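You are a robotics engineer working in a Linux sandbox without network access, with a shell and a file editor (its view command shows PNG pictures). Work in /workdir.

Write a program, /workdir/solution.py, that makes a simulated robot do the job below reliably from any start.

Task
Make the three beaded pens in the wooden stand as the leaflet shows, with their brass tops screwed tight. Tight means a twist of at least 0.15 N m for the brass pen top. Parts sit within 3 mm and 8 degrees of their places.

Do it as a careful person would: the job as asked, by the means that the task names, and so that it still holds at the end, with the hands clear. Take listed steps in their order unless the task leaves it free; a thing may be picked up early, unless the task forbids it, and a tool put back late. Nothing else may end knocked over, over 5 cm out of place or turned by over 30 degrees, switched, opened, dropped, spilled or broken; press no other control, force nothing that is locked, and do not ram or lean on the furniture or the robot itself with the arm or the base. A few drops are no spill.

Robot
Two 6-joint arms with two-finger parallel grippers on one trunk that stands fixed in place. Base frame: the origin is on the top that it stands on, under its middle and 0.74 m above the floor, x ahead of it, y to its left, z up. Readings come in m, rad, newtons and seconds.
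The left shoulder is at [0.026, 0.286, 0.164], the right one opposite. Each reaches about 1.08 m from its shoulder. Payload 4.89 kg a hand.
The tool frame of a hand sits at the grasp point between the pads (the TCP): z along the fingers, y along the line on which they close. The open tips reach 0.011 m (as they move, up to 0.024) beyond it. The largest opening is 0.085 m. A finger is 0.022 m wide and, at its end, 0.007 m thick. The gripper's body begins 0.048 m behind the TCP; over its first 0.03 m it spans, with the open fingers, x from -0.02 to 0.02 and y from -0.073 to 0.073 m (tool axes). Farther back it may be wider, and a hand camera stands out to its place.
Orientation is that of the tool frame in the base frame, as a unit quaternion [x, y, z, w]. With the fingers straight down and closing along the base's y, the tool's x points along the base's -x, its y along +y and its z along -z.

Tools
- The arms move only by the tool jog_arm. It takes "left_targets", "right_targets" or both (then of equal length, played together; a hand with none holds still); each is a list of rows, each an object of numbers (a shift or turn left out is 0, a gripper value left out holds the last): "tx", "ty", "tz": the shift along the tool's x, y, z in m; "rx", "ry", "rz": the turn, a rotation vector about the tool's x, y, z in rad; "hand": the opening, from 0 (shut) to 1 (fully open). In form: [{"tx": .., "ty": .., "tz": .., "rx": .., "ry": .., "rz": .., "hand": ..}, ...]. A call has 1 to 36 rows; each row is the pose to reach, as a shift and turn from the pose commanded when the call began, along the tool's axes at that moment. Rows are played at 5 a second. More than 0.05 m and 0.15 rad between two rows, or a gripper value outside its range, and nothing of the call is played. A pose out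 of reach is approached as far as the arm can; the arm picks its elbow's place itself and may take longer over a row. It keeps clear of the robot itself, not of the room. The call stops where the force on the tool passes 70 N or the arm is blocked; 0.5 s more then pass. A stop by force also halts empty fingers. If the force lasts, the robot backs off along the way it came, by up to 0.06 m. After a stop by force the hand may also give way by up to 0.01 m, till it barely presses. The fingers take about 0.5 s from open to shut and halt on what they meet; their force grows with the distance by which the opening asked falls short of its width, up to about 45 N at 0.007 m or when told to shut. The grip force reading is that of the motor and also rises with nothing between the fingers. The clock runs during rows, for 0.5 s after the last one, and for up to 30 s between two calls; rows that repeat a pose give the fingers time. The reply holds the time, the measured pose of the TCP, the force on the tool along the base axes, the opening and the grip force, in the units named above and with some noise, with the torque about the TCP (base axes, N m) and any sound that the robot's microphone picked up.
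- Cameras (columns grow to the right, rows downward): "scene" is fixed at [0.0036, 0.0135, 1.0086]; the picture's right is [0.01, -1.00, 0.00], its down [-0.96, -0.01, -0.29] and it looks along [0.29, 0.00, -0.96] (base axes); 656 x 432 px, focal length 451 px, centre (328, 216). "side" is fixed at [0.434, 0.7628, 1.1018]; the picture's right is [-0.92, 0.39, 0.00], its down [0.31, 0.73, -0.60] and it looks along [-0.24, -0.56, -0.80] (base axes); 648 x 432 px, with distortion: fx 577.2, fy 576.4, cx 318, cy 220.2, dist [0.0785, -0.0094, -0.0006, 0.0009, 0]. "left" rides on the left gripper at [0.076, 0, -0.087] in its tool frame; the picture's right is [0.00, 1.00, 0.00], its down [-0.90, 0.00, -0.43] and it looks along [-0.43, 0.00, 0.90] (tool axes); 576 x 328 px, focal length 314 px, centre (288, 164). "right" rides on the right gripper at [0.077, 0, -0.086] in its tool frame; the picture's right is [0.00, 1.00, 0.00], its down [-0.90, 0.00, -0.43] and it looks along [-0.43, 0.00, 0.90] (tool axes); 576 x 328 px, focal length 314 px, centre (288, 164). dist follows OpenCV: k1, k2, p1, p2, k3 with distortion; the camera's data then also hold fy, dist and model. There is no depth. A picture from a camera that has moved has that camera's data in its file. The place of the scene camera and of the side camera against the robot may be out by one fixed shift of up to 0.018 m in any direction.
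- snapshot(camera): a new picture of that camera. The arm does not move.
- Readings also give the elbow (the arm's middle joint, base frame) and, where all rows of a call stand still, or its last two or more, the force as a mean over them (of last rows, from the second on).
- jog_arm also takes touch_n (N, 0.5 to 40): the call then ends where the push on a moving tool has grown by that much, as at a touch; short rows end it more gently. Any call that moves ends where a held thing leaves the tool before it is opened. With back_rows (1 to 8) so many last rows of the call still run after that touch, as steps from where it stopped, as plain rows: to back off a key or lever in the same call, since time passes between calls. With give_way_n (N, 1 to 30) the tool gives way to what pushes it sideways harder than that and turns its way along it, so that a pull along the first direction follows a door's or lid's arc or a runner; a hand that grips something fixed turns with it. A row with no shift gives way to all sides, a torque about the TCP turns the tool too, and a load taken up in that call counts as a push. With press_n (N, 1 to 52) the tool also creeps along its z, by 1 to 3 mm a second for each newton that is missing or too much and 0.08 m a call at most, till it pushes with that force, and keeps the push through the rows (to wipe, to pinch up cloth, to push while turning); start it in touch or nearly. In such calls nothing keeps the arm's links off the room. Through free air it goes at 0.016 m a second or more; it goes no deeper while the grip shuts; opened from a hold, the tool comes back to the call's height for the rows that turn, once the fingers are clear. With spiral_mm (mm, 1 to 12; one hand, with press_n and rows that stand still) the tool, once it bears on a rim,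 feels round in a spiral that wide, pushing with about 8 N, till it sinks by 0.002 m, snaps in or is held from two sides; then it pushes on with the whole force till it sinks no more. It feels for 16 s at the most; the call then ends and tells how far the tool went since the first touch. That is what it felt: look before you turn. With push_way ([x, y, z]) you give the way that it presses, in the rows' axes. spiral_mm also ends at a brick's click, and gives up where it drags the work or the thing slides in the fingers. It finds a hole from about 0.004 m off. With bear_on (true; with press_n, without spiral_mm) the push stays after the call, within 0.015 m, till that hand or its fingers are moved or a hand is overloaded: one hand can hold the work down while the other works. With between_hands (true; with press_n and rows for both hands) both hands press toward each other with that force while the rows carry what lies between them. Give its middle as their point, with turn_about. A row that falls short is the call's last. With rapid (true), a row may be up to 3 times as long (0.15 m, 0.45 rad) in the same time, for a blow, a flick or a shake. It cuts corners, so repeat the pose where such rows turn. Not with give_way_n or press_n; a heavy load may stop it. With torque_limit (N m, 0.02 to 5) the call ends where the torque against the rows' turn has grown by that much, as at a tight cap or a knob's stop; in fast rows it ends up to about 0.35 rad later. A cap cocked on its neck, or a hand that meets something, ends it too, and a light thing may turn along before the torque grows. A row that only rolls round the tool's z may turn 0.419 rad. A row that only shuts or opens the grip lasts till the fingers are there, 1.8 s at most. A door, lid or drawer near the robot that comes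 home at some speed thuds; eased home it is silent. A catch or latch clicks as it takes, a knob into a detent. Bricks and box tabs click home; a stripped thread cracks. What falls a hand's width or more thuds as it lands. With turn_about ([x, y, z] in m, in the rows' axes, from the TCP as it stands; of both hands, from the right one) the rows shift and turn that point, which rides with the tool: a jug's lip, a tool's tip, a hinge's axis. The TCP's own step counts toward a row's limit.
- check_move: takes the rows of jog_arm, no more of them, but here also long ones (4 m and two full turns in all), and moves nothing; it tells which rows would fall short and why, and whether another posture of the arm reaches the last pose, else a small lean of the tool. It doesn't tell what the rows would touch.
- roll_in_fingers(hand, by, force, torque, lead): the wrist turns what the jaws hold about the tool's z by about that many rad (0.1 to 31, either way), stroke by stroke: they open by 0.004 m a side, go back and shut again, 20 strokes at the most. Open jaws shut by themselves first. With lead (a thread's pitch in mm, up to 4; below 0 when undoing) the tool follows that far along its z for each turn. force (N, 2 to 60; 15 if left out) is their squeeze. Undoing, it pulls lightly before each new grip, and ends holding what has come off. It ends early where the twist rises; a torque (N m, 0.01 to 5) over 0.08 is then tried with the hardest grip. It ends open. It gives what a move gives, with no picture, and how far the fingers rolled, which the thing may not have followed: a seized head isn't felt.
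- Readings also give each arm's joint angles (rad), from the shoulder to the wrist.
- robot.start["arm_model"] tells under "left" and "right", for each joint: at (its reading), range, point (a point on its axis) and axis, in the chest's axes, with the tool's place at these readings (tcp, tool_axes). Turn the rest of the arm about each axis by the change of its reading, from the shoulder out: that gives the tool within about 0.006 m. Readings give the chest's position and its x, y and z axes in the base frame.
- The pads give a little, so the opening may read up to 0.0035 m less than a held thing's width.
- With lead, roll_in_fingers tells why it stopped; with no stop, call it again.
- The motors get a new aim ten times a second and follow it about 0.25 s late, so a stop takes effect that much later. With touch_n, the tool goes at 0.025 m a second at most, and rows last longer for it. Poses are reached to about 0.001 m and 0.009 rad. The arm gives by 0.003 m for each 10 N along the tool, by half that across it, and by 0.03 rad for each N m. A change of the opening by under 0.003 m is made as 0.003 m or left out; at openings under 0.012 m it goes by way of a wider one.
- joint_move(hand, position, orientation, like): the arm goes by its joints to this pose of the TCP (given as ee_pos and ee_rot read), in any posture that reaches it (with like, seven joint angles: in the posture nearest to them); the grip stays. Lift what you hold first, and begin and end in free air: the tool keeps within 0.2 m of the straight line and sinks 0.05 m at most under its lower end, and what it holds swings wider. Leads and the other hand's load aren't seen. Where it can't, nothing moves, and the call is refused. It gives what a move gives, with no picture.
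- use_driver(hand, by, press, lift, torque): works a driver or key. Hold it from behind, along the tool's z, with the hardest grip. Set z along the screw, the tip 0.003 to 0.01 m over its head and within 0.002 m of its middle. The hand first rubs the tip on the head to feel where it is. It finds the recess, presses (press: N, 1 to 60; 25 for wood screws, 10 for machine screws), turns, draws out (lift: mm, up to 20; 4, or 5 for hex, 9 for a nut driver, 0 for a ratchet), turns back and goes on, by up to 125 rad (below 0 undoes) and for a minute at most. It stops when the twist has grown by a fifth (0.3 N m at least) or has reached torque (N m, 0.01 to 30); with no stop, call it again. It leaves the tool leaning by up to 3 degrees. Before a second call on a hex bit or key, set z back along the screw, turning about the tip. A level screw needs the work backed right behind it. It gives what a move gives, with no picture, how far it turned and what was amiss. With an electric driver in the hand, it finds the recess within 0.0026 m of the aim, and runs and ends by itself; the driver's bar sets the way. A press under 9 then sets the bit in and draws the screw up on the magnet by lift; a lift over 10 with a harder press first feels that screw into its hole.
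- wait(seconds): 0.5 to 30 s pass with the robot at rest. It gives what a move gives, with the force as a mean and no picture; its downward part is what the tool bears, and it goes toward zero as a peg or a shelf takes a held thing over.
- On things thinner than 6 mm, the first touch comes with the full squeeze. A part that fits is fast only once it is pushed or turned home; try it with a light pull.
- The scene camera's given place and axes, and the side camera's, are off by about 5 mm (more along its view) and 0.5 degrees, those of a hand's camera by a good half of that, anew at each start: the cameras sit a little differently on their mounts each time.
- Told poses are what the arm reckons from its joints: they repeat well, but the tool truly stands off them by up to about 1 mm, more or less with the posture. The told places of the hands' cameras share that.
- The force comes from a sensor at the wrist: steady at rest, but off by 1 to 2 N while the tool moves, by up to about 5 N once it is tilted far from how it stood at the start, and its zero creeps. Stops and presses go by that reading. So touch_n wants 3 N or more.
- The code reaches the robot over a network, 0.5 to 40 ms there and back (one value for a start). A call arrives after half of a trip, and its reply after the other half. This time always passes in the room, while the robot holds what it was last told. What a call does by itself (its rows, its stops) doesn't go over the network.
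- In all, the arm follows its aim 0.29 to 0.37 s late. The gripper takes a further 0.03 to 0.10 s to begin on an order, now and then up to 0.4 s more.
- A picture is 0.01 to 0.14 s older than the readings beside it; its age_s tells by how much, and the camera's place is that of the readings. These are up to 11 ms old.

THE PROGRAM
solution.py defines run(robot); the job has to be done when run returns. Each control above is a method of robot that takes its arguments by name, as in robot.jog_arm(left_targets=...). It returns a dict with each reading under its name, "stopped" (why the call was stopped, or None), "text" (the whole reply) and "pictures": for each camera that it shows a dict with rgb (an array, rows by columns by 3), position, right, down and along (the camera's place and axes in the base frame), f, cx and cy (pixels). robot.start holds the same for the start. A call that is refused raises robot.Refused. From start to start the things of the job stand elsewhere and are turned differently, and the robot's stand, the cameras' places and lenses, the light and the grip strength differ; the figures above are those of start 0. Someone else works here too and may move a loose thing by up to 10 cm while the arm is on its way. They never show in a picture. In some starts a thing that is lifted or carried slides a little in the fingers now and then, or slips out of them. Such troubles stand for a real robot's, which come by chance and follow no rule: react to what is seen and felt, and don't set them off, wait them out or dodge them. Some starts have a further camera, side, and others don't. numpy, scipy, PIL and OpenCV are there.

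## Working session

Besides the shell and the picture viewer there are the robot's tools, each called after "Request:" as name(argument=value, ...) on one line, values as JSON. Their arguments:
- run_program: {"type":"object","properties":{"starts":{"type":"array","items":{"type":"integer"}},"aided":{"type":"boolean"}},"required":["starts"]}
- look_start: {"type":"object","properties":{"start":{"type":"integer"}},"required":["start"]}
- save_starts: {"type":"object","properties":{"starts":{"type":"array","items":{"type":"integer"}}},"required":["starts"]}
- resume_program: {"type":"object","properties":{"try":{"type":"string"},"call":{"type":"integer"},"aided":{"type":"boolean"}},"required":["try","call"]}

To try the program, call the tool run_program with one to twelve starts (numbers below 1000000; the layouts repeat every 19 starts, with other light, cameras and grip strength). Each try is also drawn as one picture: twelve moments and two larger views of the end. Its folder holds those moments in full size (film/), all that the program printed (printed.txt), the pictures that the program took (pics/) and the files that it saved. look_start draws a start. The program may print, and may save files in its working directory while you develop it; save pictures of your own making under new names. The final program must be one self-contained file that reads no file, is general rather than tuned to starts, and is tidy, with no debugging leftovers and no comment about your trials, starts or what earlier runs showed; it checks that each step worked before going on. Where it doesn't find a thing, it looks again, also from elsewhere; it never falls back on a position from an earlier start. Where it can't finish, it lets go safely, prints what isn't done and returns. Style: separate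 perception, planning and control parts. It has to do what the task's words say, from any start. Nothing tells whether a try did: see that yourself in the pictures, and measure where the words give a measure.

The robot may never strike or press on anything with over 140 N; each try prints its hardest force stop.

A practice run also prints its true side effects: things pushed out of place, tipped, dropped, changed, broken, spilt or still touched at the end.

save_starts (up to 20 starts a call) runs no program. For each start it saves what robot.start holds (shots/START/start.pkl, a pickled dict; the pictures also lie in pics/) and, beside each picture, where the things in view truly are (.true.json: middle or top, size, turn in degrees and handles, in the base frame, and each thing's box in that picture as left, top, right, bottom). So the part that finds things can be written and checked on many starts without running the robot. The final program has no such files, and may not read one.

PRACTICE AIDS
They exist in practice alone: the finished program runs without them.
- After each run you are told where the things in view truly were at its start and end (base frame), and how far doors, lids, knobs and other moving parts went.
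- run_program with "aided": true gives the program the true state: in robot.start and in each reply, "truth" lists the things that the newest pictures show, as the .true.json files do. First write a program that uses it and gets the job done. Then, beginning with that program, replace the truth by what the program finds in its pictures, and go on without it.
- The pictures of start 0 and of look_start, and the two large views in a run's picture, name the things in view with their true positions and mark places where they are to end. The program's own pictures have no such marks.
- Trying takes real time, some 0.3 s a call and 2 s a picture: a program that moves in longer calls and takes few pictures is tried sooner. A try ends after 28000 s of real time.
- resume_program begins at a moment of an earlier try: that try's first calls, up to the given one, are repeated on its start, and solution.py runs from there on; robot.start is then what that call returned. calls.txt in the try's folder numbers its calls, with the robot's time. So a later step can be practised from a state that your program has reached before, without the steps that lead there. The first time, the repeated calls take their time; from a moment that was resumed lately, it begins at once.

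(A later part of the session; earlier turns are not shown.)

Request:
run_program(starts=[6,25,44,11,30,49], aided=true)

```text
start 6: the program ran to its end; ended at 134 s after 72 calls; force stops 1, the hardest at 78 N; side effects: pn board a is still touched; pn bead00 is still touched; picture: runs/030_start6/film.png
truly, at the start (base frame, m): wooden pen stand middle [0.337, -0.026, 0.02], turned 55.0 degrees; red round bead middle [0.344, 0.288, 0.021], turned 154.0 degrees; white disc bead middle [0.404, 0.172, 0.018], turned -89.0 degrees; green faceted bead middle [0.457, 0.091, 0.007], turned -135.0 degrees; gold beadable pen middle [0.39, -0.35, 0.075], turned -90.0 degrees; teal faceted bead middle [0.256, 0.179, 0.007], turned -133.0 degrees; blue round bead middle [0.212, 0.255, 0.008], turned 124.0 degrees; orange disc bead middle [0.402, 0.232, 0.018], turned -89.0 degrees; pink beadable pen middle [0.39, -0.23, 0.075], turned -90.0 degrees; yellow disc bead middle [0.292, 0.23, 0.018], turned -89.0 degrees; purple faceted bead middle [0.313, 0.362, 0.007], turned 117.0 degrees; pink round bead middle [0.363, 0.197, 0.016], turned -79.0 degrees; blue beadable pen middle [0.39, -0.29, 0.075], turned -90.0 degrees; brass pen top middle [0.371, -0.164, 0.008], turned -145.0 degrees; brass pen top middle [0.358, -0.326, 0.016], turned -74.0 degrees; brass pen top middle [0.326, -0.283, 0.016], turned 152.0 degrees
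truly, at the end (base frame, m): wooden pen stand middle [0.337, -0.026, 0.02], turned 55.0 degrees; red round bead middle [0.346, 0.288, 0.059], turned 142.0 degrees; white disc bead middle [0.415, 0.178, 0.018], turned -81.0 degrees; green faceted bead middle [0.457, 0.091, 0.007], turned -135.0 degrees; gold beadable pen middle [0.39, -0.35, 0.075], turned -90.0 degrees; teal faceted bead middle [0.256, 0.179, 0.007], turned -133.0 degrees; blue round bead middle [0.212, 0.255, 0.008], turned 124.0 degrees; orange disc bead middle [0.405, 0.237, 0.018], turned -80.0 degrees; pink beadable pen middle [0.39, -0.23, 0.075], turned -90.0 degrees; yellow disc bead middle [0.306, 0.213, 0.017], turned -87.0 degrees; purple faceted bead middle [0.313, 0.362, 0.007], turned 117.0 degrees; pink round bead middle [0.373, 0.2, 0.016], turned -70.0 degrees; blue beadable pen middle [0.39, -0.29, 0.075], turned -90.0 degrees; brass pen top middle [0.371, -0.164, 0.008], turned -145.0 degrees; brass pen top middle [0.358, -0.326, 0.016], turned -74.0 degrees; brass pen top middle [0.326, -0.283, 0.016], turned 152.0 degrees

start 25: the program ran to its end; ended at 306 s after 184 calls; force stops 0; side effects: none; picture: runs/030_start25/film.png
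truly, at the start (base frame, m): wooden pen stand middle [0.337, -0.026, 0.02], turned 55.0 degrees; red round bead middle [0.344, 0.288, 0.021], turned 154.0 degrees; white disc bead middle [0.404, 0.172, 0.018], turned -89.0 degrees; green faceted bead middle [0.457, 0.091, 0.007], turned -135.0 degrees; gold beadable pen middle [0.39, -0.35, 0.075], turned -90.0 degrees; teal faceted bead middle [0.256, 0.179, 0.007], turned -133.0 degrees; blue round bead middle [0.212, 0.255, 0.008], turned 124.0 degrees; orange disc bead middle [0.402, 0.232, 0.018], turned -89.0 degrees; pink beadable pen middle [0.39, -0.23, 0.075], turned -90.0 degrees; yellow disc bead middle [0.292, 0.23, 0.018], turned -89.0 degrees; purple faceted bead middle [0.313, 0.362, 0.007], turned 117.0 degrees; pink round bead middle [0.363, 0.197, 0.016], turned -79.0 degrees; blue beadable pen middle [0.39, -0.29, 0.075], turned -90.0 degrees; brass pen top middle [0.371, -0.164, 0.008], turned -145.0 degrees; brass pen top middle [0.358, -0.326, 0.016], turned -74.0 degrees; brass pen top middle [0.326, -0.283, 0.016], turned 152.0 degrees
truly, at the end (base frame, m): wooden pen stand middle [0.337, -0.026, 0.02], turned 55.0 degrees; red round bead middle [0.351, 0.3, 0.026], turned -176.0 degrees; white disc bead middle [0.411, 0.186, 0.018], turned -89.0 degrees; green faceted bead middle [0.457, 0.091, 0.007], turned -135.0 degrees; gold beadable pen middle [0.39, -0.35, 0.075], turned -90.0 degrees; teal faceted bead middle [0.23, 0.186, 0.007], turned -104.0 degrees; blue round bead middle [0.212, 0.255, 0.008], turned 124.0 degrees; orange disc bead middle [0.408, 0.245, 0.018], turned -91.0 degrees; pink beadable pen middle [0.39, -0.23, 0.075], turned -90.0 degrees; yellow disc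 bead middle [0.298, 0.242, 0.018], turned -89.0 degrees; purple faceted bead middle [0.313, 0.362, 0.007], turned 117.0 degrees; pink round bead middle [0.371, 0.21, 0.016], turned -75.0 degrees; blue beadable pen middle [0.39, -0.29, 0.075], turned -90.0 degrees; brass pen top middle [0.371, -0.164, 0.008], turned -145.0 degrees; brass pen top middle [0.358, -0.326, 0.016], turned -74.0 degrees; brass pen top middle [0.326, -0.283, 0.016], turned 152.0 degrees

start 44: the program ran to its end; ended at 236 s after 146 calls; force stops 0; side effects: pn board a is still touched; pn bead00 is still touched; picture: runs/030_start44/film.png
truly, at the start (base frame, m): wooden pen stand middle [0.337, -0.026, 0.02], turned 55.0 degrees; red round bead middle [0.344, 0.288, 0.021], turned 154.0 degrees; white disc bead middle [0.404, 0.172, 0.018], turned -89.0 degrees; green faceted bead middle [0.457, 0.091, 0.007], turned -135.0 degrees; gold beadable pen middle [0.39, -0.35, 0.075], turned -90.0 degrees; teal faceted bead middle [0.256, 0.179, 0.007], turned -133.0 degrees; blue round bead middle [0.212, 0.255, 0.008], turned 124.0 degrees; orange disc bead middle [0.402, 0.232, 0.018], turned -89.0 degrees; pink beadable pen middle [0.39, -0.23, 0.075], turned -90.0 degrees; yellow disc bead middle [0.292, 0.23, 0.018], turned -89.0 degrees; purple faceted bead middle [0.313, 0.362, 0.007], turned 117.0 degrees; pink round bead middle [0.363, 0.197, 0.016], turned -79.0 degrees; blue beadable pen middle [0.39, -0.29, 0.075], turned -90.0 degrees; brass pen top middle [0.371, -0.164, 0.008], turned -145.0 degrees; brass pen top middle [0.358, -0.326, 0.016], turned -74.0 degrees; brass pen top middle [0.326, -0.283, 0.016], turned 152.0 degrees
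truly, at the end (base frame, m): wooden pen stand middle [0.337, -0.026, 0.02], turned 55.0 degrees; red round bead middle [0.344, 0.292, 0.055], turned 126.0 degrees; white disc bead middle [0.405, 0.172, 0.018], turned -89.0 degrees; green faceted bead middle [0.457, 0.091, 0.007], turned -135.0 degrees; gold beadable pen middle [0.39, -0.35, 0.075], turned -90.0 degrees; teal faceted bead middle [0.256, 0.179, 0.007], turned -133.0 degrees; blue round bead middle [0.212, 0.255, 0.008], turned 124.0 degrees; orange disc bead middle [0.404, 0.232, 0.018], turned -89.0 degrees; pink beadable pen middle [0.39, -0.23, 0.075], turned -90.0 degrees; yellow disc bead middle [0.293, 0.23, 0.018], turned -89.0 degrees; purple faceted bead middle [0.313, 0.362, 0.007], turned 117.0 degrees; pink round bead middle [0.364, 0.197, 0.016], turned -79.0 degrees; blue beadable pen middle [0.39, -0.29, 0.075], turned -90.0 degrees; brass pen top middle [0.371, -0.164, 0.008], turned -145.0 degrees; brass pen top middle [0.358, -0.326, 0.016], turned -74.0 degrees; brass pen top middle [0.326, -0.283, 0.016], turned 152.0 degrees

start 11: the program ran to its end; ended at 165 s after 95 calls; force stops 0; side effects: pn board a is still touched; pn bead11 is still touched; picture: runs/030_start11/film.png
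truly, at the start (base frame, m): wooden pen stand middle [0.342, -0.093, 0.02], turned 90.0 degrees; red round bead middle [0.343, 0.19, 0.016], turned 87.0 degrees; white disc bead middle [0.405, 0.12, 0.018], turned -90.0 degrees; green faceted bead middle [0.273, 0.308, 0.007], turned 168.0 degrees; gold beadable pen middle [0.39, -0.4, 0.075], turned -90.0 degrees; teal faceted bead middle [0.493, 0.274, 0.007], turned 53.0 degrees; blue round bead middle [0.298, 0.239, 0.021], turned -128.0 degrees; orange disc bead middle [0.405, 0.18, 0.018], turned -90.0 degrees; pink beadable pen middle [0.39, -0.28, 0.075], turned -90.0 degrees; yellow disc bead middle [0.295, 0.18, 0.018], turned -90.0 degrees; purple faceted bead middle [0.275, 0.055, 0.007], turned 108.0 degrees; pink round bead middle [0.353, 0.147, 0.016], turned -96.0 degrees; blue beadable pen middle [0.39, -0.34, 0.075], turned -90.0 degrees; brass pen top middle [0.232, -0.375, 0.008], turned 85.0 degrees; brass pen top middle [0.307, -0.284, 0.022], turned 65.0 degrees; brass pen top middle [0.335, -0.34, 0.016], turned 13.0 degrees
truly, at the end (base frame, m): wooden pen stand middle [0.342, -0.093, 0.02], turned 90.0 degrees; red round bead middle [0.344, 0.19, 0.016], turned 88.0 degrees; white disc bead middle [0.407, 0.12, 0.018], turned -90.0 degrees; green faceted bead middle [0.273, 0.308, 0.007], turned 168.0 degrees; gold beadable pen middle [0.39, -0.4, 0.075], turned -90.0 degrees; teal faceted bead middle [0.493, 0.274, 0.007], turned 53.0 degrees; blue round bead middle [0.295, 0.239, 0.053], turned -116.0 degrees; orange disc bead middle [0.406, 0.18, 0.018], turned -90.0 degrees; pink beadable pen middle [0.39, -0.28, 0.075], turned -90.0 degrees; yellow disc bead middle [0.296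, 0.18, 0.018], turned -90.0 degrees; purple faceted bead middle [0.275, 0.055, 0.007], turned 108.0 degrees; pink round bead middle [0.354, 0.147, 0.016], turned -96.0 degrees; blue beadable pen middle [0.39, -0.34, 0.075], turned -90.0 degrees; brass pen top middle [0.232, -0.375, 0.008], turned 85.0 degrees; brass pen top middle [0.307, -0.284, 0.022], turned 65.0 degrees; brass pen top middle [0.335, -0.34, 0.016], turned 13.0 degrees

start 30: the program ran to its end; ended at 255 s after 145 calls; force stops 0; side effects: none; picture: runs/030_start30/film.png
truly, at the start (base frame, m): wooden pen stand middle [0.342, -0.093, 0.02], turned 90.0 degrees; red round bead middle [0.343, 0.19, 0.016], turned 87.0 degrees; white disc bead middle [0.405, 0.12, 0.018], turned -90.0 degrees; green faceted bead middle [0.273, 0.308, 0.007], turned 168.0 degrees; gold beadable pen middle [0.39, -0.4, 0.075], turned -90.0 degrees; teal faceted bead middle [0.493, 0.274, 0.007], turned 53.0 degrees; blue round bead middle [0.298, 0.239, 0.021], turned -128.0 degrees; orange disc bead middle [0.405, 0.18, 0.018], turned -90.0 degrees; pink beadable pen middle [0.39, -0.28, 0.075], turned -90.0 degrees; yellow disc bead middle [0.295, 0.18, 0.018], turned -90.0 degrees; purple faceted bead middle [0.275, 0.055, 0.007], turned 108.0 degrees; pink round bead middle [0.353, 0.147, 0.016], turned -96.0 degrees; blue beadable pen middle [0.39, -0.34, 0.075], turned -90.0 degrees; brass pen top middle [0.232, -0.375, 0.008], turned 85.0 degrees; brass pen top middle [0.307, -0.284, 0.022], turned 65.0 degrees; brass pen top middle [0.335, -0.34, 0.016], turned 13.0 degrees
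truly, at the end (base frame, m): wooden pen stand middle [0.342, -0.093, 0.02], turned 90.0 degrees; red round bead middle [0.344, 0.193, 0.016], turned 86.0 degrees; white disc bead middle [0.404, 0.121, 0.018], turned -91.0 degrees; green faceted bead middle [0.273, 0.308, 0.007], turned 168.0 degrees; gold beadable pen middle [0.39, -0.4, 0.075], turned -90.0 degrees; teal faceted bead middle [0.493, 0.274, 0.007], turned 53.0 degrees; blue round bead middle [0.204, 0.352, 0.008], turned 102.0 degrees; orange disc bead middle [0.406, 0.181, 0.018], turned -91.0 degrees; pink beadable pen middle [0.39, -0.28, 0.075], turned -90.0 degrees; yellow disc bead middle [0.296, 0.184, 0.018], turned -91.0 degrees; purple faceted bead middle [0.275, 0.055, 0.007], turned 108.0 degrees; pink round bead middle [0.353, 0.149, 0.016], turned -98.0 degrees; blue beadable pen middle [0.39, -0.34, 0.075], turned -90.0 degrees; brass pen top middle [0.232, -0.375, 0.008], turned 85.0 degrees; brass pen top middle [0.307, -0.284, 0.022], turned 65.0 degrees; brass pen top middle [0.335, -0.34, 0.016], turned 13.0 degrees

start 49: the program ran to its end; ended at 127 s after 72 calls; force stops 0; side effects: none; picture: runs/030_start49/film.png
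truly, at the start (base frame, m): wooden pen stand middle [0.342, -0.093, 0.02], turned 90.0 degrees; red round bead middle [0.343, 0.19, 0.016], turned 87.0 degrees; white disc bead middle [0.405, 0.12, 0.018], turned -90.0 degrees; green faceted bead middle [0.273, 0.308, 0.007], turned 168.0 degrees; gold beadable pen middle [0.39, -0.4, 0.075], turned -90.0 degrees; teal faceted bead middle [0.493, 0.274, 0.007], turned 53.0 degrees; blue round bead middle [0.298, 0.239, 0.021], turned -128.0 degrees; orange disc bead middle [0.405, 0.18, 0.018], turned -90.0 degrees; pink beadable pen middle [0.39, -0.28, 0.075], turned -90.0 degrees; yellow disc bead middle [0.295, 0.18, 0.018], turned -90.0 degrees; purple faceted bead middle [0.275, 0.055, 0.007], turned 108.0 degrees; pink round bead middle [0.353, 0.147, 0.016], turned -96.0 degrees; blue beadable pen middle [0.39, -0.34, 0.075], turned -90.0 degrees; brass pen top middle [0.232, -0.375, 0.008], turned 85.0 degrees; brass pen top middle [0.307, -0.284, 0.022], turned 65.0 degrees; brass pen top middle [0.335, -0.34, 0.016], turned 13.0 degrees
truly, at the end (base frame, m): wooden pen stand middle [0.342, -0.093, 0.02], turned 90.0 degrees; red round bead middle [0.347, 0.175, 0.016], turned 87.0 degrees; white disc bead middle [0.408, 0.104, 0.018], turned -91.0 degrees; green faceted bead middle [0.273, 0.308, 0.007], turned 168.0 degrees; gold beadable pen middle [0.39, -0.4, 0.075], turned -90.0 degrees; teal faceted bead middle [0.493, 0.274, 0.007], turned 53.0 degrees; blue round bead middle [0.3, 0.225, 0.025], turned -126.0 degrees; orange disc bead middle [0.409, 0.164, 0.018], turned -91.0 degrees; pink beadable pen middle [0.39, -0.279, 0.075], turned -89.0 degrees; yellow disc bead middle [0.299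, 0.165, 0.018], turned -91.0 degrees; purple faceted bead middle [0.275, 0.055, 0.007], turned 108.0 degrees; pink round bead middle [0.356, 0.132, 0.016], turned -97.0 degrees; blue beadable pen middle [0.39, -0.34, 0.075], turned -90.0 degrees; brass pen top middle [0.232, -0.375, 0.008], turned 85.0 degrees; brass pen top middle [0.307, -0.284, 0.022], turned 65.0 degrees; brass pen top middle [0.335, -0.34, 0.016], turned 13.0 degrees
```

```bash
cd /workdir; for d in runs/030*; do echo == $d; grep -vE "^  #" $d/log.txt | sed 's/TRUE //; s/intool/it/' | cut -c1-150 | head -50; done
```

```text
== runs/030_start11
VARIANT W blue round bead off [2.7 -1.0 0.0] z 21.3 tilt 6
  start dz -0.2 F [0.6, 2.9, 0.0] Tz 0.03 op 17.3  off [0.9 0.5 24.0] tilt 26 it [2.5 -0.1 14.6]
  0 dz -0.1 F [-4.8, -3.4, -1.0] Tz 0.14 op 17.3  
  1 dz 1.1 F [-1.8, 10.5, -2.0] Tz -0.07 op 17.3  off [0.9 0.5 24.0] tilt 31 it [1.8 -0.5 15.9]
  2 dz 2.0 F [-4.3, -3.4, -2.8] Tz 0.14 op 17.3  
  3 dz 3.8 F [-1.9, 5.9, -1.0] Tz 0.02 op 17.3  off [0.9 0.5 24.0] tilt 34 it [1.7 -0.3 18.6]
  4 dz 4.9 F [-2.9, -2.8, -1.6] Tz 0.12 op 17.3  
  5 dz 5.7 F [-1.0, 6.0, -1.7] Tz 0.0 op 17.3  off [0.9 -0.5 24.0] tilt 35 it [2.1 -0.7 20.5]
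  6 dz 17.2 F [-4.7, -4.4, 22.1] Tz 0.02 op 0.0  
  end dz 40.9 F [0.0, 0.6, -0.5] Tz -0.02 op 34.0  off [0.9 -0.5 25.0] tilt 39 it [1.0 -2.0 54.7]
VARIANT W blue round bead off [-0.0 0.0 0.0] z 21.7 tilt 38
  start dz -0.7 F [2.8, 3.5, -0.2] Tz 0.06 op 18.0  off [-0.2 0.5 26.0] tilt 48 it [0.3 -0.6 11.9]
  0 dz 0.0 F [1.8, 4.6, 0.1] Tz 0.05 op 16.8  
  1 dz 1.1 F [0.5, -0.4, 0.0] Tz 0.08 op 16.8  off [-0.2 0.5 26.0] tilt 50 it [0.1 0.2 13.7]
  2 dz 1.5 F [4.4, 2.0, -4.9] Tz -0.07 op 17.3  
  3 dz 1.9 F [0.8, -0.4, -4.7] Tz 0.09 op 16.8  off [-0.2 0.5 26.0] tilt 50 it [-0.2 0.1 14.5]
  4 dz 2.3 F [1.5, 4.1, -8.7] Tz 0.05 op 16.8  
  5 dz 2.9 F [1.9, -0.8, -14.0] Tz 0.08 op 16.8  off [-0.2 0.5 27.0] tilt 50 it [-0.1 0.2 14.5]
  6 dz 8.7 F [0.2, 0.2, -0.3] Tz -0.01 op 17.3  
  7 dz 9.5 F [0.5, -0.1, -0.3] Tz -0.01 op 17.3  off [-1.2 -0.5 32.0] tilt 49 it [0.8 -0.2 16.1]
  pulled dz 29.5 F [0.1, 0.3, -0.3] Tz -0.01 op 17.3  off [-1.2 -0.5 53.0] tilt 49 it [0.5 -0.5 15.1]
  HELD FREE
END calls 95 t 165
== runs/030_start25
VARIANT V red round bead off [-2.5 -2.1 0.0] z 21.3 tilt 5
  start dz -0.1 F [-1.1, -0.7, 0.0] Tz 0.0 op 17.9  off [-2.6 -1.6 21.0] tilt 3 it [-0.1 0.3 17.2]
  0 dz -0.3 F [-2.9, 2.0, -2.6] Tz 0.02 op 17.2  
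  1 dz 0.1 F [8.0, 0.9, -9.5] Tz 0.09 op 17.2  off [0.4 -0.6 21.0] tilt 3 it [1.0 0.6 17.4]
  2 dz 1.1 F [-6.6, 2.7, -4.2] Tz 0.02 op 17.2  
  3 dz 2.8 F [6.3, 1.9, -8.9] Tz 0.06 op 17.2  off [-0.6 0.4 22.0] tilt 3 it [1.8 0.0 19.1]
  4 dz 3.6 F [-7.7, 3.3, -6.0] Tz 0.06 op 17.2  
  5 dz 4.9 F [9.0, 2.7, -10.3] Tz 0.01 op 17.2  off [-2.6 1.4 23.0] tilt 4 it [3.7 -0.2 20.2]
  6 dz 5.5 F [-9.1, 5.1, -7.9] Tz 0.04 op 17.2  
  7 dz 9.3 F [4.2, 3.6, -4.3] Tz 0.01 op 17.2  off [-2.6 2.4 24.0] tilt 7 it [4.4 0.3 23.6]
  pulled dz 17.6 F [-0.1, -0.1, -0.6] Tz 0.0 op 0.0 the held thing left the tool; the comman off [-2.6 1.4 24.0] tilt 4 it [2.3 2.4 31.9]
  end dz 49.0 F [-0.2, -0.2, -0.6] Tz 0.01 op 34.1  off [-3.6 0.4 21.0] tilt 3 it [2.3 -0.4 66.3]
VARIANT V red round bead off [1.2 -3.4 0.0] z 21.0 tilt 0
  start dz -0.5 F [5.1, 1.1, -0.2] Tz 0.0 op 17.9  off [2.2 -2.9 22.0] tilt 9 it [0.3 -0.4 15.8]
  0 dz 1.0 F [2.9, -2.0, -2.6] Tz -0.14 op 16.8  
  1 dz 2.4 F [8.6, 1.1, -2.5] Tz -0.01 op 17.2  off [4.2 -0.9 21.0] tilt 4 it [1.3 -0.1 19.7]
  2 dz 2.4 F [1.0, -3.2, -5.4] Tz -0.13 op 17.2  
  3 dz 3.7 F [2.3, 0.9, -3.3] Tz -0.03 op 17.5  off [3.2 -0.9 22.0] tilt 14 it [1.6 0.5 20.0]
  4 dz 4.3 F [-3.7, 3.5, -2.0] Tz -0.09 op 17.2  
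  5 dz 6.8 F [4.3, -0.8, -3.5] Tz 0.02 op 17.2  off [3.2 0.1 24.0] tilt 27 it [3.2 -0.3 21.1]
  6 dz 8.0 F [-1.4, 1.5, -3.0] Tz -0.15 op 17.2  
  7 dz 15.5 F [0.1, -0.3, -0.4] Tz -0.01 op 0.0 the held thing left the tool; the comman off [0.2 -4.9 21.0] tilt 6 it [-2.8 -1.6 32.8]
  end dz 49.4 F [-0.3, 0.0, -0.8] Tz 0.0 op 34.1  off [-0.8 -5.9 22.0] tilt 7 it [-3.7 0.1 65.7]
VARIANT V red round bead off [-0.3 -6.3 0.0] z 21.4 tilt 7
  start dz 0.1 F [-0.2, 2.5, -0.6] Tz -0.13 op 17.5  off [0.3 -5.7 22.0] tilt 13 it [0.7 -0.3 15.8]
  0 dz 0.7 F [5.3, 9.4, -0.6] Tz 1.2 op 17.2  
  1 dz 2.3 F [1.6, 4.4, -2.7] Tz 0.13 op 17.2  off [-0.7 -4.7 24.0] tilt 25 it [-0.6 0.3 16.0]
  2 dz 4.4 F [24.2, 14.6, 3.0] Tz 3.0 op 16.8  
  3 dz 4.4 F [3.3, 3.0, -1.4] Tz 0.05 op 17.2  off [-0.7 -4.7 23.0] tilt 24 it [-2.1 0.3 19.1]
  4 dz 5.3 F [24.3, 15.1, -8.3] Tz 2.89 op 17.2  
  5 dz 6.0 F [4.3, 5.4, -3.5] Tz -0.01 op 17.5  off [-2.7 -4.7 24.0] tilt 41 it [-3.9 0.5 19.7]
  6 dz 8.6 F [24.2, 12.8, -4.7] Tz 3.24 op 17.5  
  7 dz 9.2 F [4.5, 5.8, -1.2] Tz 0.0 op 17.2  off [-3.7 -3.7 25.0] tilt 45 it [-5.0 0.4 21.9]
  pulled dz 23.4 F [-0.2, -0.1, -0.7] Tz -0.02 op 0.0 the held thing left the tool; the comman off [-5.7 -4.7 24.0] tilt 32 it [-5.4 -1.0 37.1]
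  end dz 49.7 F [-0.3, -0.2, -0.7] Tz 0.02 op 34.1  off [-5.7 -4.7 24.0] tilt 32 it [-6.2 -0.2 63.4]
VARIANT W red round bead off [-2.5 -3.4 0.0] z 21.9 tilt 33
  start dz 0.2 F [5.6, -2.3, 0.1] Tz 0.03 op 17.9  off [-2.0 -3.6 24.0] tilt 35 it [-0.3 -0.0 14.9]
  0 dz 1.0 F [3.8, 8.9, -3.2] Tz 1.07 op 16.8  
  1 dz 1.4 F [8.3, -2.1, -1.9] Tz -0.12 op 17.2  off [1.0 -3.6 25.0] tilt 42 it [1.1 0.1 15.1]
  2 dz 2.8 F [5.2, 26.3, -8.7] Tz 3.12 op 17.2  
  3 dz 3.3 F [9.1, 3.5, -4.1] Tz -0.07 op 17.2  off [1.0 -0.6 25.0] tilt 40 it [2.3 -0.3 17.0]
  4 dz 5.0 F [12.0, 39.2, -9.4] Tz 3.19 op 17.2  
  5 dz 5.2 F [9.8, 3.6, -6.1] Tz -0.05 op 17.2  off [2.0 -0.6 25.0] tilt 40 it [3.2 -0.3 18.9]
  6 dz 7.5 F [2.0, 27.9, -8.5] Tz 3.16 op 17.2  
  7 dz 7.5 F [8.8, 0.5, -5.9] Tz -0.03 op 17.2  off [2.0 -0.6 25.0] tilt 39 it [4.0 -0.6 21.2]
  pulled dz 28.7 F [0.0, 0.1, -1.3] Tz -0.01 op 0.0  the held thing left the tool; the comma off [1.0 0.4 26.0] tilt 49 it [6.3 2.8 41.3]
  end dz 49.1 F [0.1, 0.2, -0.9] Tz -0.02 op 34.1  off [13.0 6.4 26.0] tilt 50 it [18.0 3.0 61.8]
END calls 184 t 306
== runs/030_start30
VARIANT V blue round bead off [2.2 -0.8 0.0] z 25.7 tilt 6
  start dz -1.0 F [-0.3, -1.4, 0.5] Tz 0.0 op 17.3  off [1.4 0.3 24.0] tilt 26 it [1.1 0.1 13.9]
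  0 dz 0.4 F [-4.9, -3.3, 0.8] Tz -0.08 op 17.3  
  1 dz 1.8 F [4.7, -2.3, -0.5] Tz 0.04 op 16.8  off [2.4 2.3 24.0] tilt 28 it [3.9 -0.3 16.7]
  2 dz 2.6 F [-0.6, -3.0, -2.5] Tz -0.1 op 17.3  
  3 dz 4.3 F [5.9, -3.1, -2.7] Tz 0.04 op 17.3  off [2.4 2.3 24.0] tilt 28 it [3.5 -0.4 19.2]
  4 dz 4.2 F [-4.0, -5.1, -1.9] Tz -0.08 op 17.3  
  5 dz 4.9 F [4.8, 0.9, -5.6] Tz -0.02 op 17.5  off [2.4 2.3 24.0] tilt 31 it [2.7 -0.0 19.8]
  6 dz 5.7 F [-0.6, 0.4, -5.3] Tz -0.09 op 17.3  
  7 dz 9.4 F [0.3, 3.4, 1.7] Tz 0.04 op 17.3  off [1.4 2.3 25.0] tilt 44 it [3.0 -0.4 23.3]
  pulled dz 19.4 F [0.3, -0.4, 0.4] Tz 0.01 op 0.0 the held thing left the tool; the comman off [2.4 3.3 25.0] tilt 34 it [4.3 1.2 33.3]
  end dz 50.0 F [-0.3, -0.4, 0.3] Tz 0.02 op 34.1  off [2.4 2.3 24.0] tilt 33 it [3.3 -0.0 64.9]
VARIANT V blue round bead off [2.8 1.8 0.0] z 21.9 tilt 33
  start dz 0.1 F [5.1, -0.7, 0.2] Tz -0.09 op 17.5  off [4.3 3.1 24.0] tilt 30 it [1.4 0.1 14.8]
  0 dz 0.1 F [3.2, -0.3, 0.1] Tz 0.06 op 17.3  
  1 dz 1.9 F [2.6, 4.8, 0.9] Tz 0.04 op 17.5  off [2.3 5.1 25.0] tilt 44 it [3.0 0.4 15.6]
  2 dz 2.0 F [-1.8, -1.9, 0.3] Tz 0.03 op 17.3  
  3 dz 4.0 F [6.5, 1.9, -4.2] Tz -0.05 op 17.3  off [2.3 4.1 25.0] tilt 59 it [3.4 0.4 17.7]
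  4 dz 4.5 F [3.3, -3.2, -8.6] Tz -0.05 op 17.5  
  5 dz 6.0 F [5.9, 5.3, -3.4] Tz 0.0 op 17.3  off [2.3 5.1 25.0] tilt 62 it [4.2 0.3 19.7]
  6 dz 6.7 F [-1.7, -1.2, -3.7] Tz -0.01 op 17.5  
  7 dz 8.4 F [9.5, 3.1, -8.2] Tz -0.11 op 17.5  off [2.3 5.1 25.0] tilt 63 it [4.1 0.1 22.1]
  pulled dz 24.3 F [0.2, 0.6, 0.0] Tz 0.01 op 0.0 the held thing left the tool; the comman off [1.3 4.1 26.0] tilt 64 it [2.9 1.6 37.0]
  end dz 49.6 F [-0.4, -0.3, 0.2] Tz 0.01 op 34.1  off [-91.7 111.1 8.0] tilt 180 it [143.2 -21.5 80.8]
VARIANT V blue round bead off [-93.7 107.9 0.0] z 8.0 tilt 0
LOOSE
END calls 145 t 255
== runs/030_start44
VARIANT P red round bead off [-1.9 -2.1 0.0] z 21.4 tilt 6
  start dz -0.4 F [-2.0, 0.1, 0.1] Tz 0.04 op 16.6  off [-1.7 -2.5 21.0] tilt 1 it [-0.5 -0.6 16.9]
  0 dz -0.7 F [2.1, -1.8, -1.7] Tz -0.07 op 17.0  
  1 dz 0.9 F [0.4, -4.4, -7.1] Tz 0.05 op 17.0  off [-1.7 -0.5 22.0] tilt 4 it [-2.6 0.1 17.6]
  2 dz 2.2 F [-1.6, 0.7, -6.6] Tz -0.14 op 17.0  
  3 dz 3.1 F [-1.0, -4.2, -7.1] Tz 0.03 op 17.8  off [-0.7 0.5 23.0] tilt 8 it [-4.0 -0.5 18.7]
  4 dz 3.3 F [-2.1, 0.0, -10.9] Tz 0.03 op 17.0  
  5 dz 4.7 F [1.8, -1.9, -8.8] Tz -0.1 op 17.0  off [-0.7 1.5 23.0] tilt 13 it [-5.0 -0.4 20.4]
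  6 dz 4.5 F [0.6, -2.3, -16.5] Tz -0.02 op 17.8  
  7 dz 6.7 F [0.4, -1.0, -4.8] Tz 0.06 op 17.0  off [-0.7 1.5 24.0] tilt 16 it [-4.9 -0.2 21.4]
  pulled dz 23.8 F [0.1, -0.2, -0.4] Tz -0.01 op 0.0 the held thing left the tool; the comman off [-0.7 2.5 24.0] tilt 16 it [-4.7 -2.4 38.1]
  end dz 49.5 F [0.1, 1.0, -0.6] Tz -0.02 op 34.0  off [-0.7 -0.5 23.0] tilt 15 it [-2.5 -0.1 64.8]
VARIANT P red round bead off [-0.9 -1.1 0.0] z 21.8 tilt 15
GAVE UP no hand can take the red round bead
VARIANT R red round bead off [-0.9 -1.0 0.0] z 21.8 tilt 16
  start dz -0.9 F [-4.1, -0.8, 1.6] Tz -0.01 op 16.6  off [-1.8 -1.4 22.0] tilt 1 it [-0.1 -0.0 15.6]
  0 dz -0.8 F [-3.3, -0.8, -2.3] Tz 0.0 op 16.6  
  1 dz -0.3 F [0.2, -2.5, -6.9] Tz -0.03 op 16.6  off [-1.8 -0.4 22.0] tilt 1 it [-1.1 -0.5 16.2]
  2 dz 2.9 F [-0.4, 2.1, -0.9] Tz -0.03 op 17.0  
  3 dz 3.3 F [-3.3, 4.1, -2.3] Tz 0.0 op 16.6  off [-1.8 -0.4 23.0] tilt 0 it [-0.1 -0.3 18.8]
  4 dz 3.7 F [-2.9, 5.9, -5.4] Tz 0.0 op 17.0  
  5 dz 4.2 F [-1.2, 5.0, -9.2] Tz 0.0 op 17.0  off [-1.8 -0.4 24.0] tilt 2 it [0.6 0.2 18.7]
  6 dz 5.3 F [1.8, 6.7, -11.5] Tz 0.0 op 17.0  
  7 dz 5.8 F [-1.0, 7.2, -9.6] Tz 0.03 op 17.0  off [-0.8 -0.4 24.0] tilt 5 it [1.7 0.2 20.3]
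  pulled dz 24.3 F [-0.1, 1.0, 0.0] Tz -0.01 op 0.0 the held thing left the tool; the comman off [-1.8 0.6 24.0] tilt 1 it [-3.5 -0.7 38.8]
  end dz 49.3 F [0.0, 0.6, -0.3] Tz -0.02 op 34.0  off [-0.8 -0.4 25.0] tilt 1 it [-0.4 -0.4 62.8]
VARIANT R red round bead off [-2.7 -1.0 0.0] z 25.3 tilt 0
  start dz 0.2 F [-1.4, -2.2, 0.4] Tz 0.04 op 18.1  off [-2.8 -0.1 25.0] tilt 9 it [-0.9 -0.8 13.9]
  0 dz 0.3 F [0.7, 0.5, -3.8] Tz 0.05 op 18.1  
  1 dz 0.5 F [1.0, 0.9, -7.2] Tz -0.07 op 18.1  off [-3.8 -0.1 25.0] tilt 9 it [-1.4 0.0 14.2]
  2 dz 3.5 F [0.0, 0.2, 0.4] Tz 0.0 op 18.1  
  3 dz 4.6 F [0.0, 0.8, 0.2] Tz -0.02 op 18.1  off [-2.8 -0.1 29.0] tilt 9 it [-1.1 -0.6 14.3]
  4 dz 5.6 F [-0.2, 0.7, 0.3] Tz -0.01 op 18.1  
  5 dz 6.8 F [-0.1, 0.6, 0.2] Tz -0.02 op 18.1  off [-2.8 -0.1 31.0] tilt 9 it [-1.1 -0.5 14.5]
  6 dz 8.1 F [0.3, 0.7, -0.1] Tz -0.01 op 18.1  
  7 dz 9.0 F [-0.1, 0.9, -0.2] Tz -0.01 op 18.1  off [-2.8 -0.1 34.0] tilt 9 it [-1.0 -0.4 13.7]
  pulled dz 30.3 F [-0.2, 0.8, 0.0] Tz -0.01 op 18.1  off [-2.8 0.9 55.0] tilt 9 it [-1.2 -0.5 14.0]
  HELD FREE
END calls 146 t 236
== runs/030_start49
VARIANT R blue round bead off [2.5 -0.5 0.0] z 21.4 tilt 6
  start dz -0.1 F [-3.2, -0.6, 0.4] Tz 0.14 op 17.3  off [2.8 -0.3 24.0] tilt 24 it [1.5 0.6 14.3]
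  0 dz 0.2 F [-4.3, -1.2, -0.4] Tz 0.11 op 17.7  
  1 dz 2.0 F [-4.2, -7.2, -0.6] Tz 0.1 op 17.7  off [1.8 0.7 24.0] tilt 29 it [3.1 0.1 16.4]
  2 dz 2.7 F [-5.2, -5.7, -0.7] Tz 0.13 op 17.7  
  3 dz 4.1 F [-6.2, -7.4, 0.5] Tz 0.13 op 17.7  off [2.8 0.7 24.0] tilt 29 it [3.7 0.7 18.5]
  4 dz 4.4 F [-3.4, -6.4, -2.3] Tz 0.12 op 17.7  
  5 dz 5.2 F [-2.0, -4.6, -5.5] Tz 0.12 op 17.7  off [2.8 1.7 24.0] tilt 31 it [4.1 0.4 19.6]
  6 dz 6.3 F [-5.3, -5.6, -4.0] Tz 0.13 op 17.7  
  7 dz 7.2 F [-3.2, -3.1, -6.8] Tz 0.11 op 17.7  off [2.8 1.7 24.0] tilt 35 it [3.5 0.5 21.6]
  pulled dz 21.7 F [-0.9, -0.6, 0.0] Tz -0.02 op 0.0 the held thing left the tool; the comman off [3.8 2.7 24.0] tilt 34 it [3.7 0.3 36.1]
  end dz 49.2 F [-1.1, -0.6, -0.3] Tz -0.02 op 34.0  off [4.8 -14.3 25.0] tilt 32 it [-12.5 5.4 62.6]
VARIANT P blue round bead off [4.9 -14.3 0.0] z 25.4 tilt 33
LOOSE
END calls 72 t 127
== runs/030_start6
VARIANT W red round bead off [-2.7 -2.0 0.0] z 21.3 tilt 6
GAVE UP no hand can take the red round bead
VARIANT W red round bead off [-2.7 -2.0 0.0] z 21.3 tilt 5
GAVE UP no hand can take the red round bead
VARIANT W red round bead off [-2.9 -2.0 0.0] z 21.3 tilt 5
  start dz 0.0 F [0.3, 0.8, 0.6] Tz 0.14 op 17.5  off [-3.8 -2.3 24.0] tilt 29 it [-0.5 0.1 14.1]
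  0 dz 0.7 F [-1.4, 11.6, -2.5] Tz 0.54 op 17.3  
  1 dz 1.7 F [-8.4, 2.9, 9.2] Tz 0.01 op 17.3  off [-2.8 -2.3 25.0] tilt 34 it [0.8 0.5 14.8]
  2 dz 2.2 F [-5.4, 9.9, -1.1] Tz 0.43 op 17.3  
  3 dz 4.4 F [-6.3, 0.8, 4.5] Tz -0.03 op 16.8  off [-2.8 -2.3 25.0] tilt 43 it [1.3 0.4 17.5]
  4 dz 4.7 F [-7.8, 12.6, -0.5] Tz 0.42 op 17.3  
  5 dz 5.1 F [5.6, 0.8, -17.4] Tz -0.02 op 17.3  off [-3.8 -1.3 26.0] tilt 47 it [1.4 0.1 17.2]
  6 dz 5.3 F [-5.9, 11.8, -7.5] Tz 0.38 op 17.3  
  7 dz 5.5 F [-2.2, 1.6, -12.7] Tz -0.12 op 17.3  off [-3.8 -1.3 26.0] tilt 48 it [1.2 -0.4 17.6]
  pulled dz 39.8 F [-0.2, -0.3, 0.3] Tz -0.01 op 17.3  the force on the tool passed its limit  off [-0.8 -2.3 59.0] tilt 49 it [0.7 0.2 18.9]
  HELD FREE
END calls 72 t 134
```

```bash
cd /workdir
sed -n 1,156p src/q_plan.py
```

```text
# =============================================================================
# Planning: grasps, looks and placings
# =============================================================================

YAWS = np.arange(24) * np.pi / 12
PEN_GRIP, LYING_PEN_GRIP = 0.049, 0.028
LOOK_OPENING = 0.040
PRESS_RUN_UP = 0.04


def best_first(rated):
    """The options of (cost, option) pairs, the cheapest first."""
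    return [option for _, option in sorted(rated, key=lambda pair: pair[0])]


def obstacles_of(scene, skip=(), ground=True):
    """What is in the way. skip lists things, and numbers of stacks, that the hand is to touch."""
    if scene.leaflet is None:
        return Obstacles(boxes=[(ORIGIN.moved([0.7, 0, 0]), np.array([0.42, 1.0, 0.275]))])
    found = Obstacles(boxes=[
        (scene.leaflet.carry(LEAFLET_SHEET).moved([0.012, 0, 0]), LEAFLET_HALF + [0.016, 0.008, 0.006]),
        (scene.leaflet.moved([WALL_BEHIND_LEAFLET + 0.5, 0, 0]), np.array([0.5, 2.0, 2.0])),
        *((ORIGIN.moved([0, side * (TABLE_SIZE[1] / 2 + 0.5), 0]), np.array([2.0, 0.5, 2.0])) for side in (1, -1))])
    if ground:
        found.boxes.append((ORIGIN.moved(-0.5 * UP), np.array([2.0, 2.0, 0.5])))
    if scene.stand is not None:
        found.boxes.append((scene.stand, STAND_HALF + [0.001, 0.001, 0.022]))
    for board in scene.boards:
        if ground or not any(isinstance(thing, Thing) and scene.floor(thing.pose.p) > 0 for thing in skip):
            found.boxes.append((board.pose, BOARD_HALF + [0.0005, 0.0005, 0.004]))
        for peg in board.pose.to_base(board.pegs):
            found.rods += [(peg, peg + (COLLAR_HEIGHT - 0.003) * UP, 0.0045), (peg, peg + PIN_HEIGHT * UP, 0.0015)]
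        for holder in board.pose.to_base(board.holders):
            found.rods.append((holder, holder + (HOLDER_HEIGHT - 0.005) * UP, 0.0115))
    for thing in scene.loose:
        if thing not in skip:
            ends = (PEN_POINT, PEN_END) if thing.kind.shape is BARREL else (0, 0)
            found.rods.append((*thing.pose.to_base(np.outer(ends, UP)), thing.kind.shape.radius + 0.0015))
    for index, stack in enumerate(scene.stacks):
        if stack and index not in skip:
            foot = scene.above(index, SEATED_PEN_HEIGHT)
            found.rods += [(foot, foot + (PEN_END + 0.007 * (BRASS_TOP in stack)) * UP, 0.009)]
            if len(stack) > 1:
                found.rods += [(foot + (PEN_SHOULDER + 0.01) * UP, foot + stack_height(stack[1:4]) * UP, 0.015)]
    return found


def load_balls(held):
    """Balls that cover a held thing, whose pose is given in the tool frame."""
    if held is None:
        return np.empty((0, 4))
    if held.kind.shape is BARREL:
        return ball_row(*held.pose.to_base(np.outer((PEN_POINT + 0.004, PEN_END), UP)), 0.006, 16)
    return np.array([[*held.pose.p, held.kind.shape.radius + 0.002]])


def parks(side):
    """Places for an idle hand, from the usual one to those farther out of the way."""
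    return [Pose(np.array([x, y * side, z]), attitude(yaw * side))
            for x, y, z, yaw in ((0.34, 0.42, 0.36, 0.0), (0.20, 0.56, 0.40, 1.0),
                                 (0.46, 0.34, 0.42, 0.0), (0.42, 0.17, 0.58, 0.0), (0.40, 0.03, 0.60, -0.5))]


def survey_poses(side, round_, wide):
    """Poses from which a hand's camera covers its half of the work place, or with wide, of the whole table.

    Each round looks from a little elsewhere.
    """
    stations = [(0.31, 0.38, 1.57), (0.31, 0.20, 1.57), (0.31, 0.02, 1.57)]
    if wide:
        stations += [(0.12, 0.13, 1.57), (0.12, 0.13, -2.6), (0.26, 0.10, -2.6), (0.36, 0.16, -1.0),
                     (0.42, 0.40, -0.5), (0.26, 0.50, 1.57), (0.10, 0.55, -1.57)]
    shift, swing = 0.02 * np.sin(1.3 * round_), 0.3 * np.sin(2.2 * round_)
    return [Pose(np.array([x + shift, y * side, 0.32]), attitude((yaw + swing) * side)) for x, y, yaw in stations]


class Grasp(NamedTuple):
    """A tool pose that takes a thing, the opening to come with, and the way back from it to start from."""
    pose: Pose
    opening: float
    back: np.ndarray
    cost: float


def tool_at(centre, R, offset, beyond, width):
    """The tool pose with a part's centre between the pads: off their middle, and before their tips."""
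    return Pose(centre - R @ [offset, 0, tip_reach(width) - beyond], R)


def upright_grasps(thing):
    shape, axis = thing.kind.shape, thing.pose.R[:, 2]
    lean = leaning(axis)
    if shape is BARREL:
        for yaw in YAWS:
            yield Grasp(Pose(thing.pose.to_base(PEN_GRIP * UP), lean @ attitude(yaw)), 0.026, 0.085 * axis, 0.0)
        return
    for spin, pitch in itertools.product(YAWS, (0, 0.3, -0.3, 0.52, -0.52)):
        R = lean @ attitude(bearing(thing.pose.R[:, 0]) + spin, pitch)
        wide_way = shape is FACETED and np.cos(6 * spin) > -0.9
        for offset, beyond in itertools.product((0, 0.003, -0.003, 0.0055, -0.0055), (0.0065, 0.005, 0.0032)):
            pose = tool_at(thing.pose.p, R, offset, beyond, shape.width)
            cost = 6 * abs(pitch) + 200 * abs(offset) + 200 * (0.0065 - beyond) + 1.5 * wide_way
            yield Grasp(pose, 2 * shape.radius + 0.008, 0.04 * axis, cost)
            yield Grasp(pose, 2 * shape.radius + 0.0045, 0.04 * axis, cost + 0.5)


def set_down_pitch(held):
    """The pitch at which a held part is best set down, and what that costs.

    A bead or top is stood up if the wrist can swing it far enough. Otherwise it is laid on its side, as a pen is.
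    """
    shape, options = held.kind.shape, []
    for pitch in np.radians(np.arange(-45, 46, 5)):
        R = attitude(0, pitch)
        tilt = angle_between(R @ held.pose.R[:, 2], UP)
        if len(shape.open_ends) == 2:
            tilt = min(tilt, np.pi - tilt)
        lowest = (R @ held.pose.p)[2] - shape.reach(R @ held.pose.R, -UP)
        drop = max(lowest - (tip_corners(shape.width) @ R.T)[:, 2].min() + 0.0005, 0)
        stands = tilt < 0.45 and shape is not BARREL
        miss = (tilt / 0.2) ** 2 if stands else 25 + ((tilt - 1.55) / 0.25) ** 2
        options.append((miss + (drop / 0.003) ** 2, pitch))
    cost, pitch = min(options)
    return pitch, cost


def righting_grasps(thing):
    """Grasps of a bead or top that does not stand, from which a swing of the wrist sets it up."""
    shape, axis = thing.kind.shape, thing.pose.R[:, 2]
    yaws = bearing(axis) + np.array([0, np.pi]) if np.sin(thing.tilt) > 0.25 else YAWS[::2]
    for yaw, pitch, offset, beyond in itertools.product(
            yaws, np.radians(np.arange(-45, 46, 9)), (0, 0.003, -0.003, 0.006, -0.006), (0.005, 0.0035)):
        pose = tool_at(thing.pose.p, attitude(yaw, pitch), offset, beyond, shape.width)
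        _, cost = set_down_pitch(Thing(thing.kind, pose.inverse().carry(thing.pose)))
        yield Grasp(pose, shape.width + 0.008, 0.04 * UP, 0.3 * cost + 60 * abs(offset) + 200 * (0.005 - beyond))


def points_away(pen_axis, hand_axis):
    """Whether a pen points far enough along the fingers to be stood in a socket."""
    return angle_between(-pen_axis, hand_axis) < 1.0


def lying_pen_grasps(thing):
    """Grasps of a pen that lies: best slanting toward its point, or else such as serve to move it."""
    axis = thing.pose.R[:, 2]
    for height, flip, pitch, bite in itertools.product(
            (LYING_PEN_GRIP, 0.02, 0.01, 0, -0.012, -0.026), (0, np.pi), np.radians([-45, -36, -18, 0]), (0.0032, 0.006)):
        R = attitude(bearing(axis) + flip, pitch)
        offset = (PAD_HALF_WIDTH + bite * np.sin(pitch)) * np.sign(pitch)
        pose = tool_at(thing.pose.to_base(height * UP), R, offset, bite * np.cos(pitch), BARREL.width)
        placeable = points_away(axis, R[:, 2]) and not flip
        if height >= 0.02 or not placeable:
            cost = 50 * (LYING_PEN_GRIP - height) - pitch / 2 if placeable else 8 + 50 * abs(height) - pitch
            yield Grasp(pose, 0.018, 0.04 * UP, cost + 300 * (0.006 - bite))
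```

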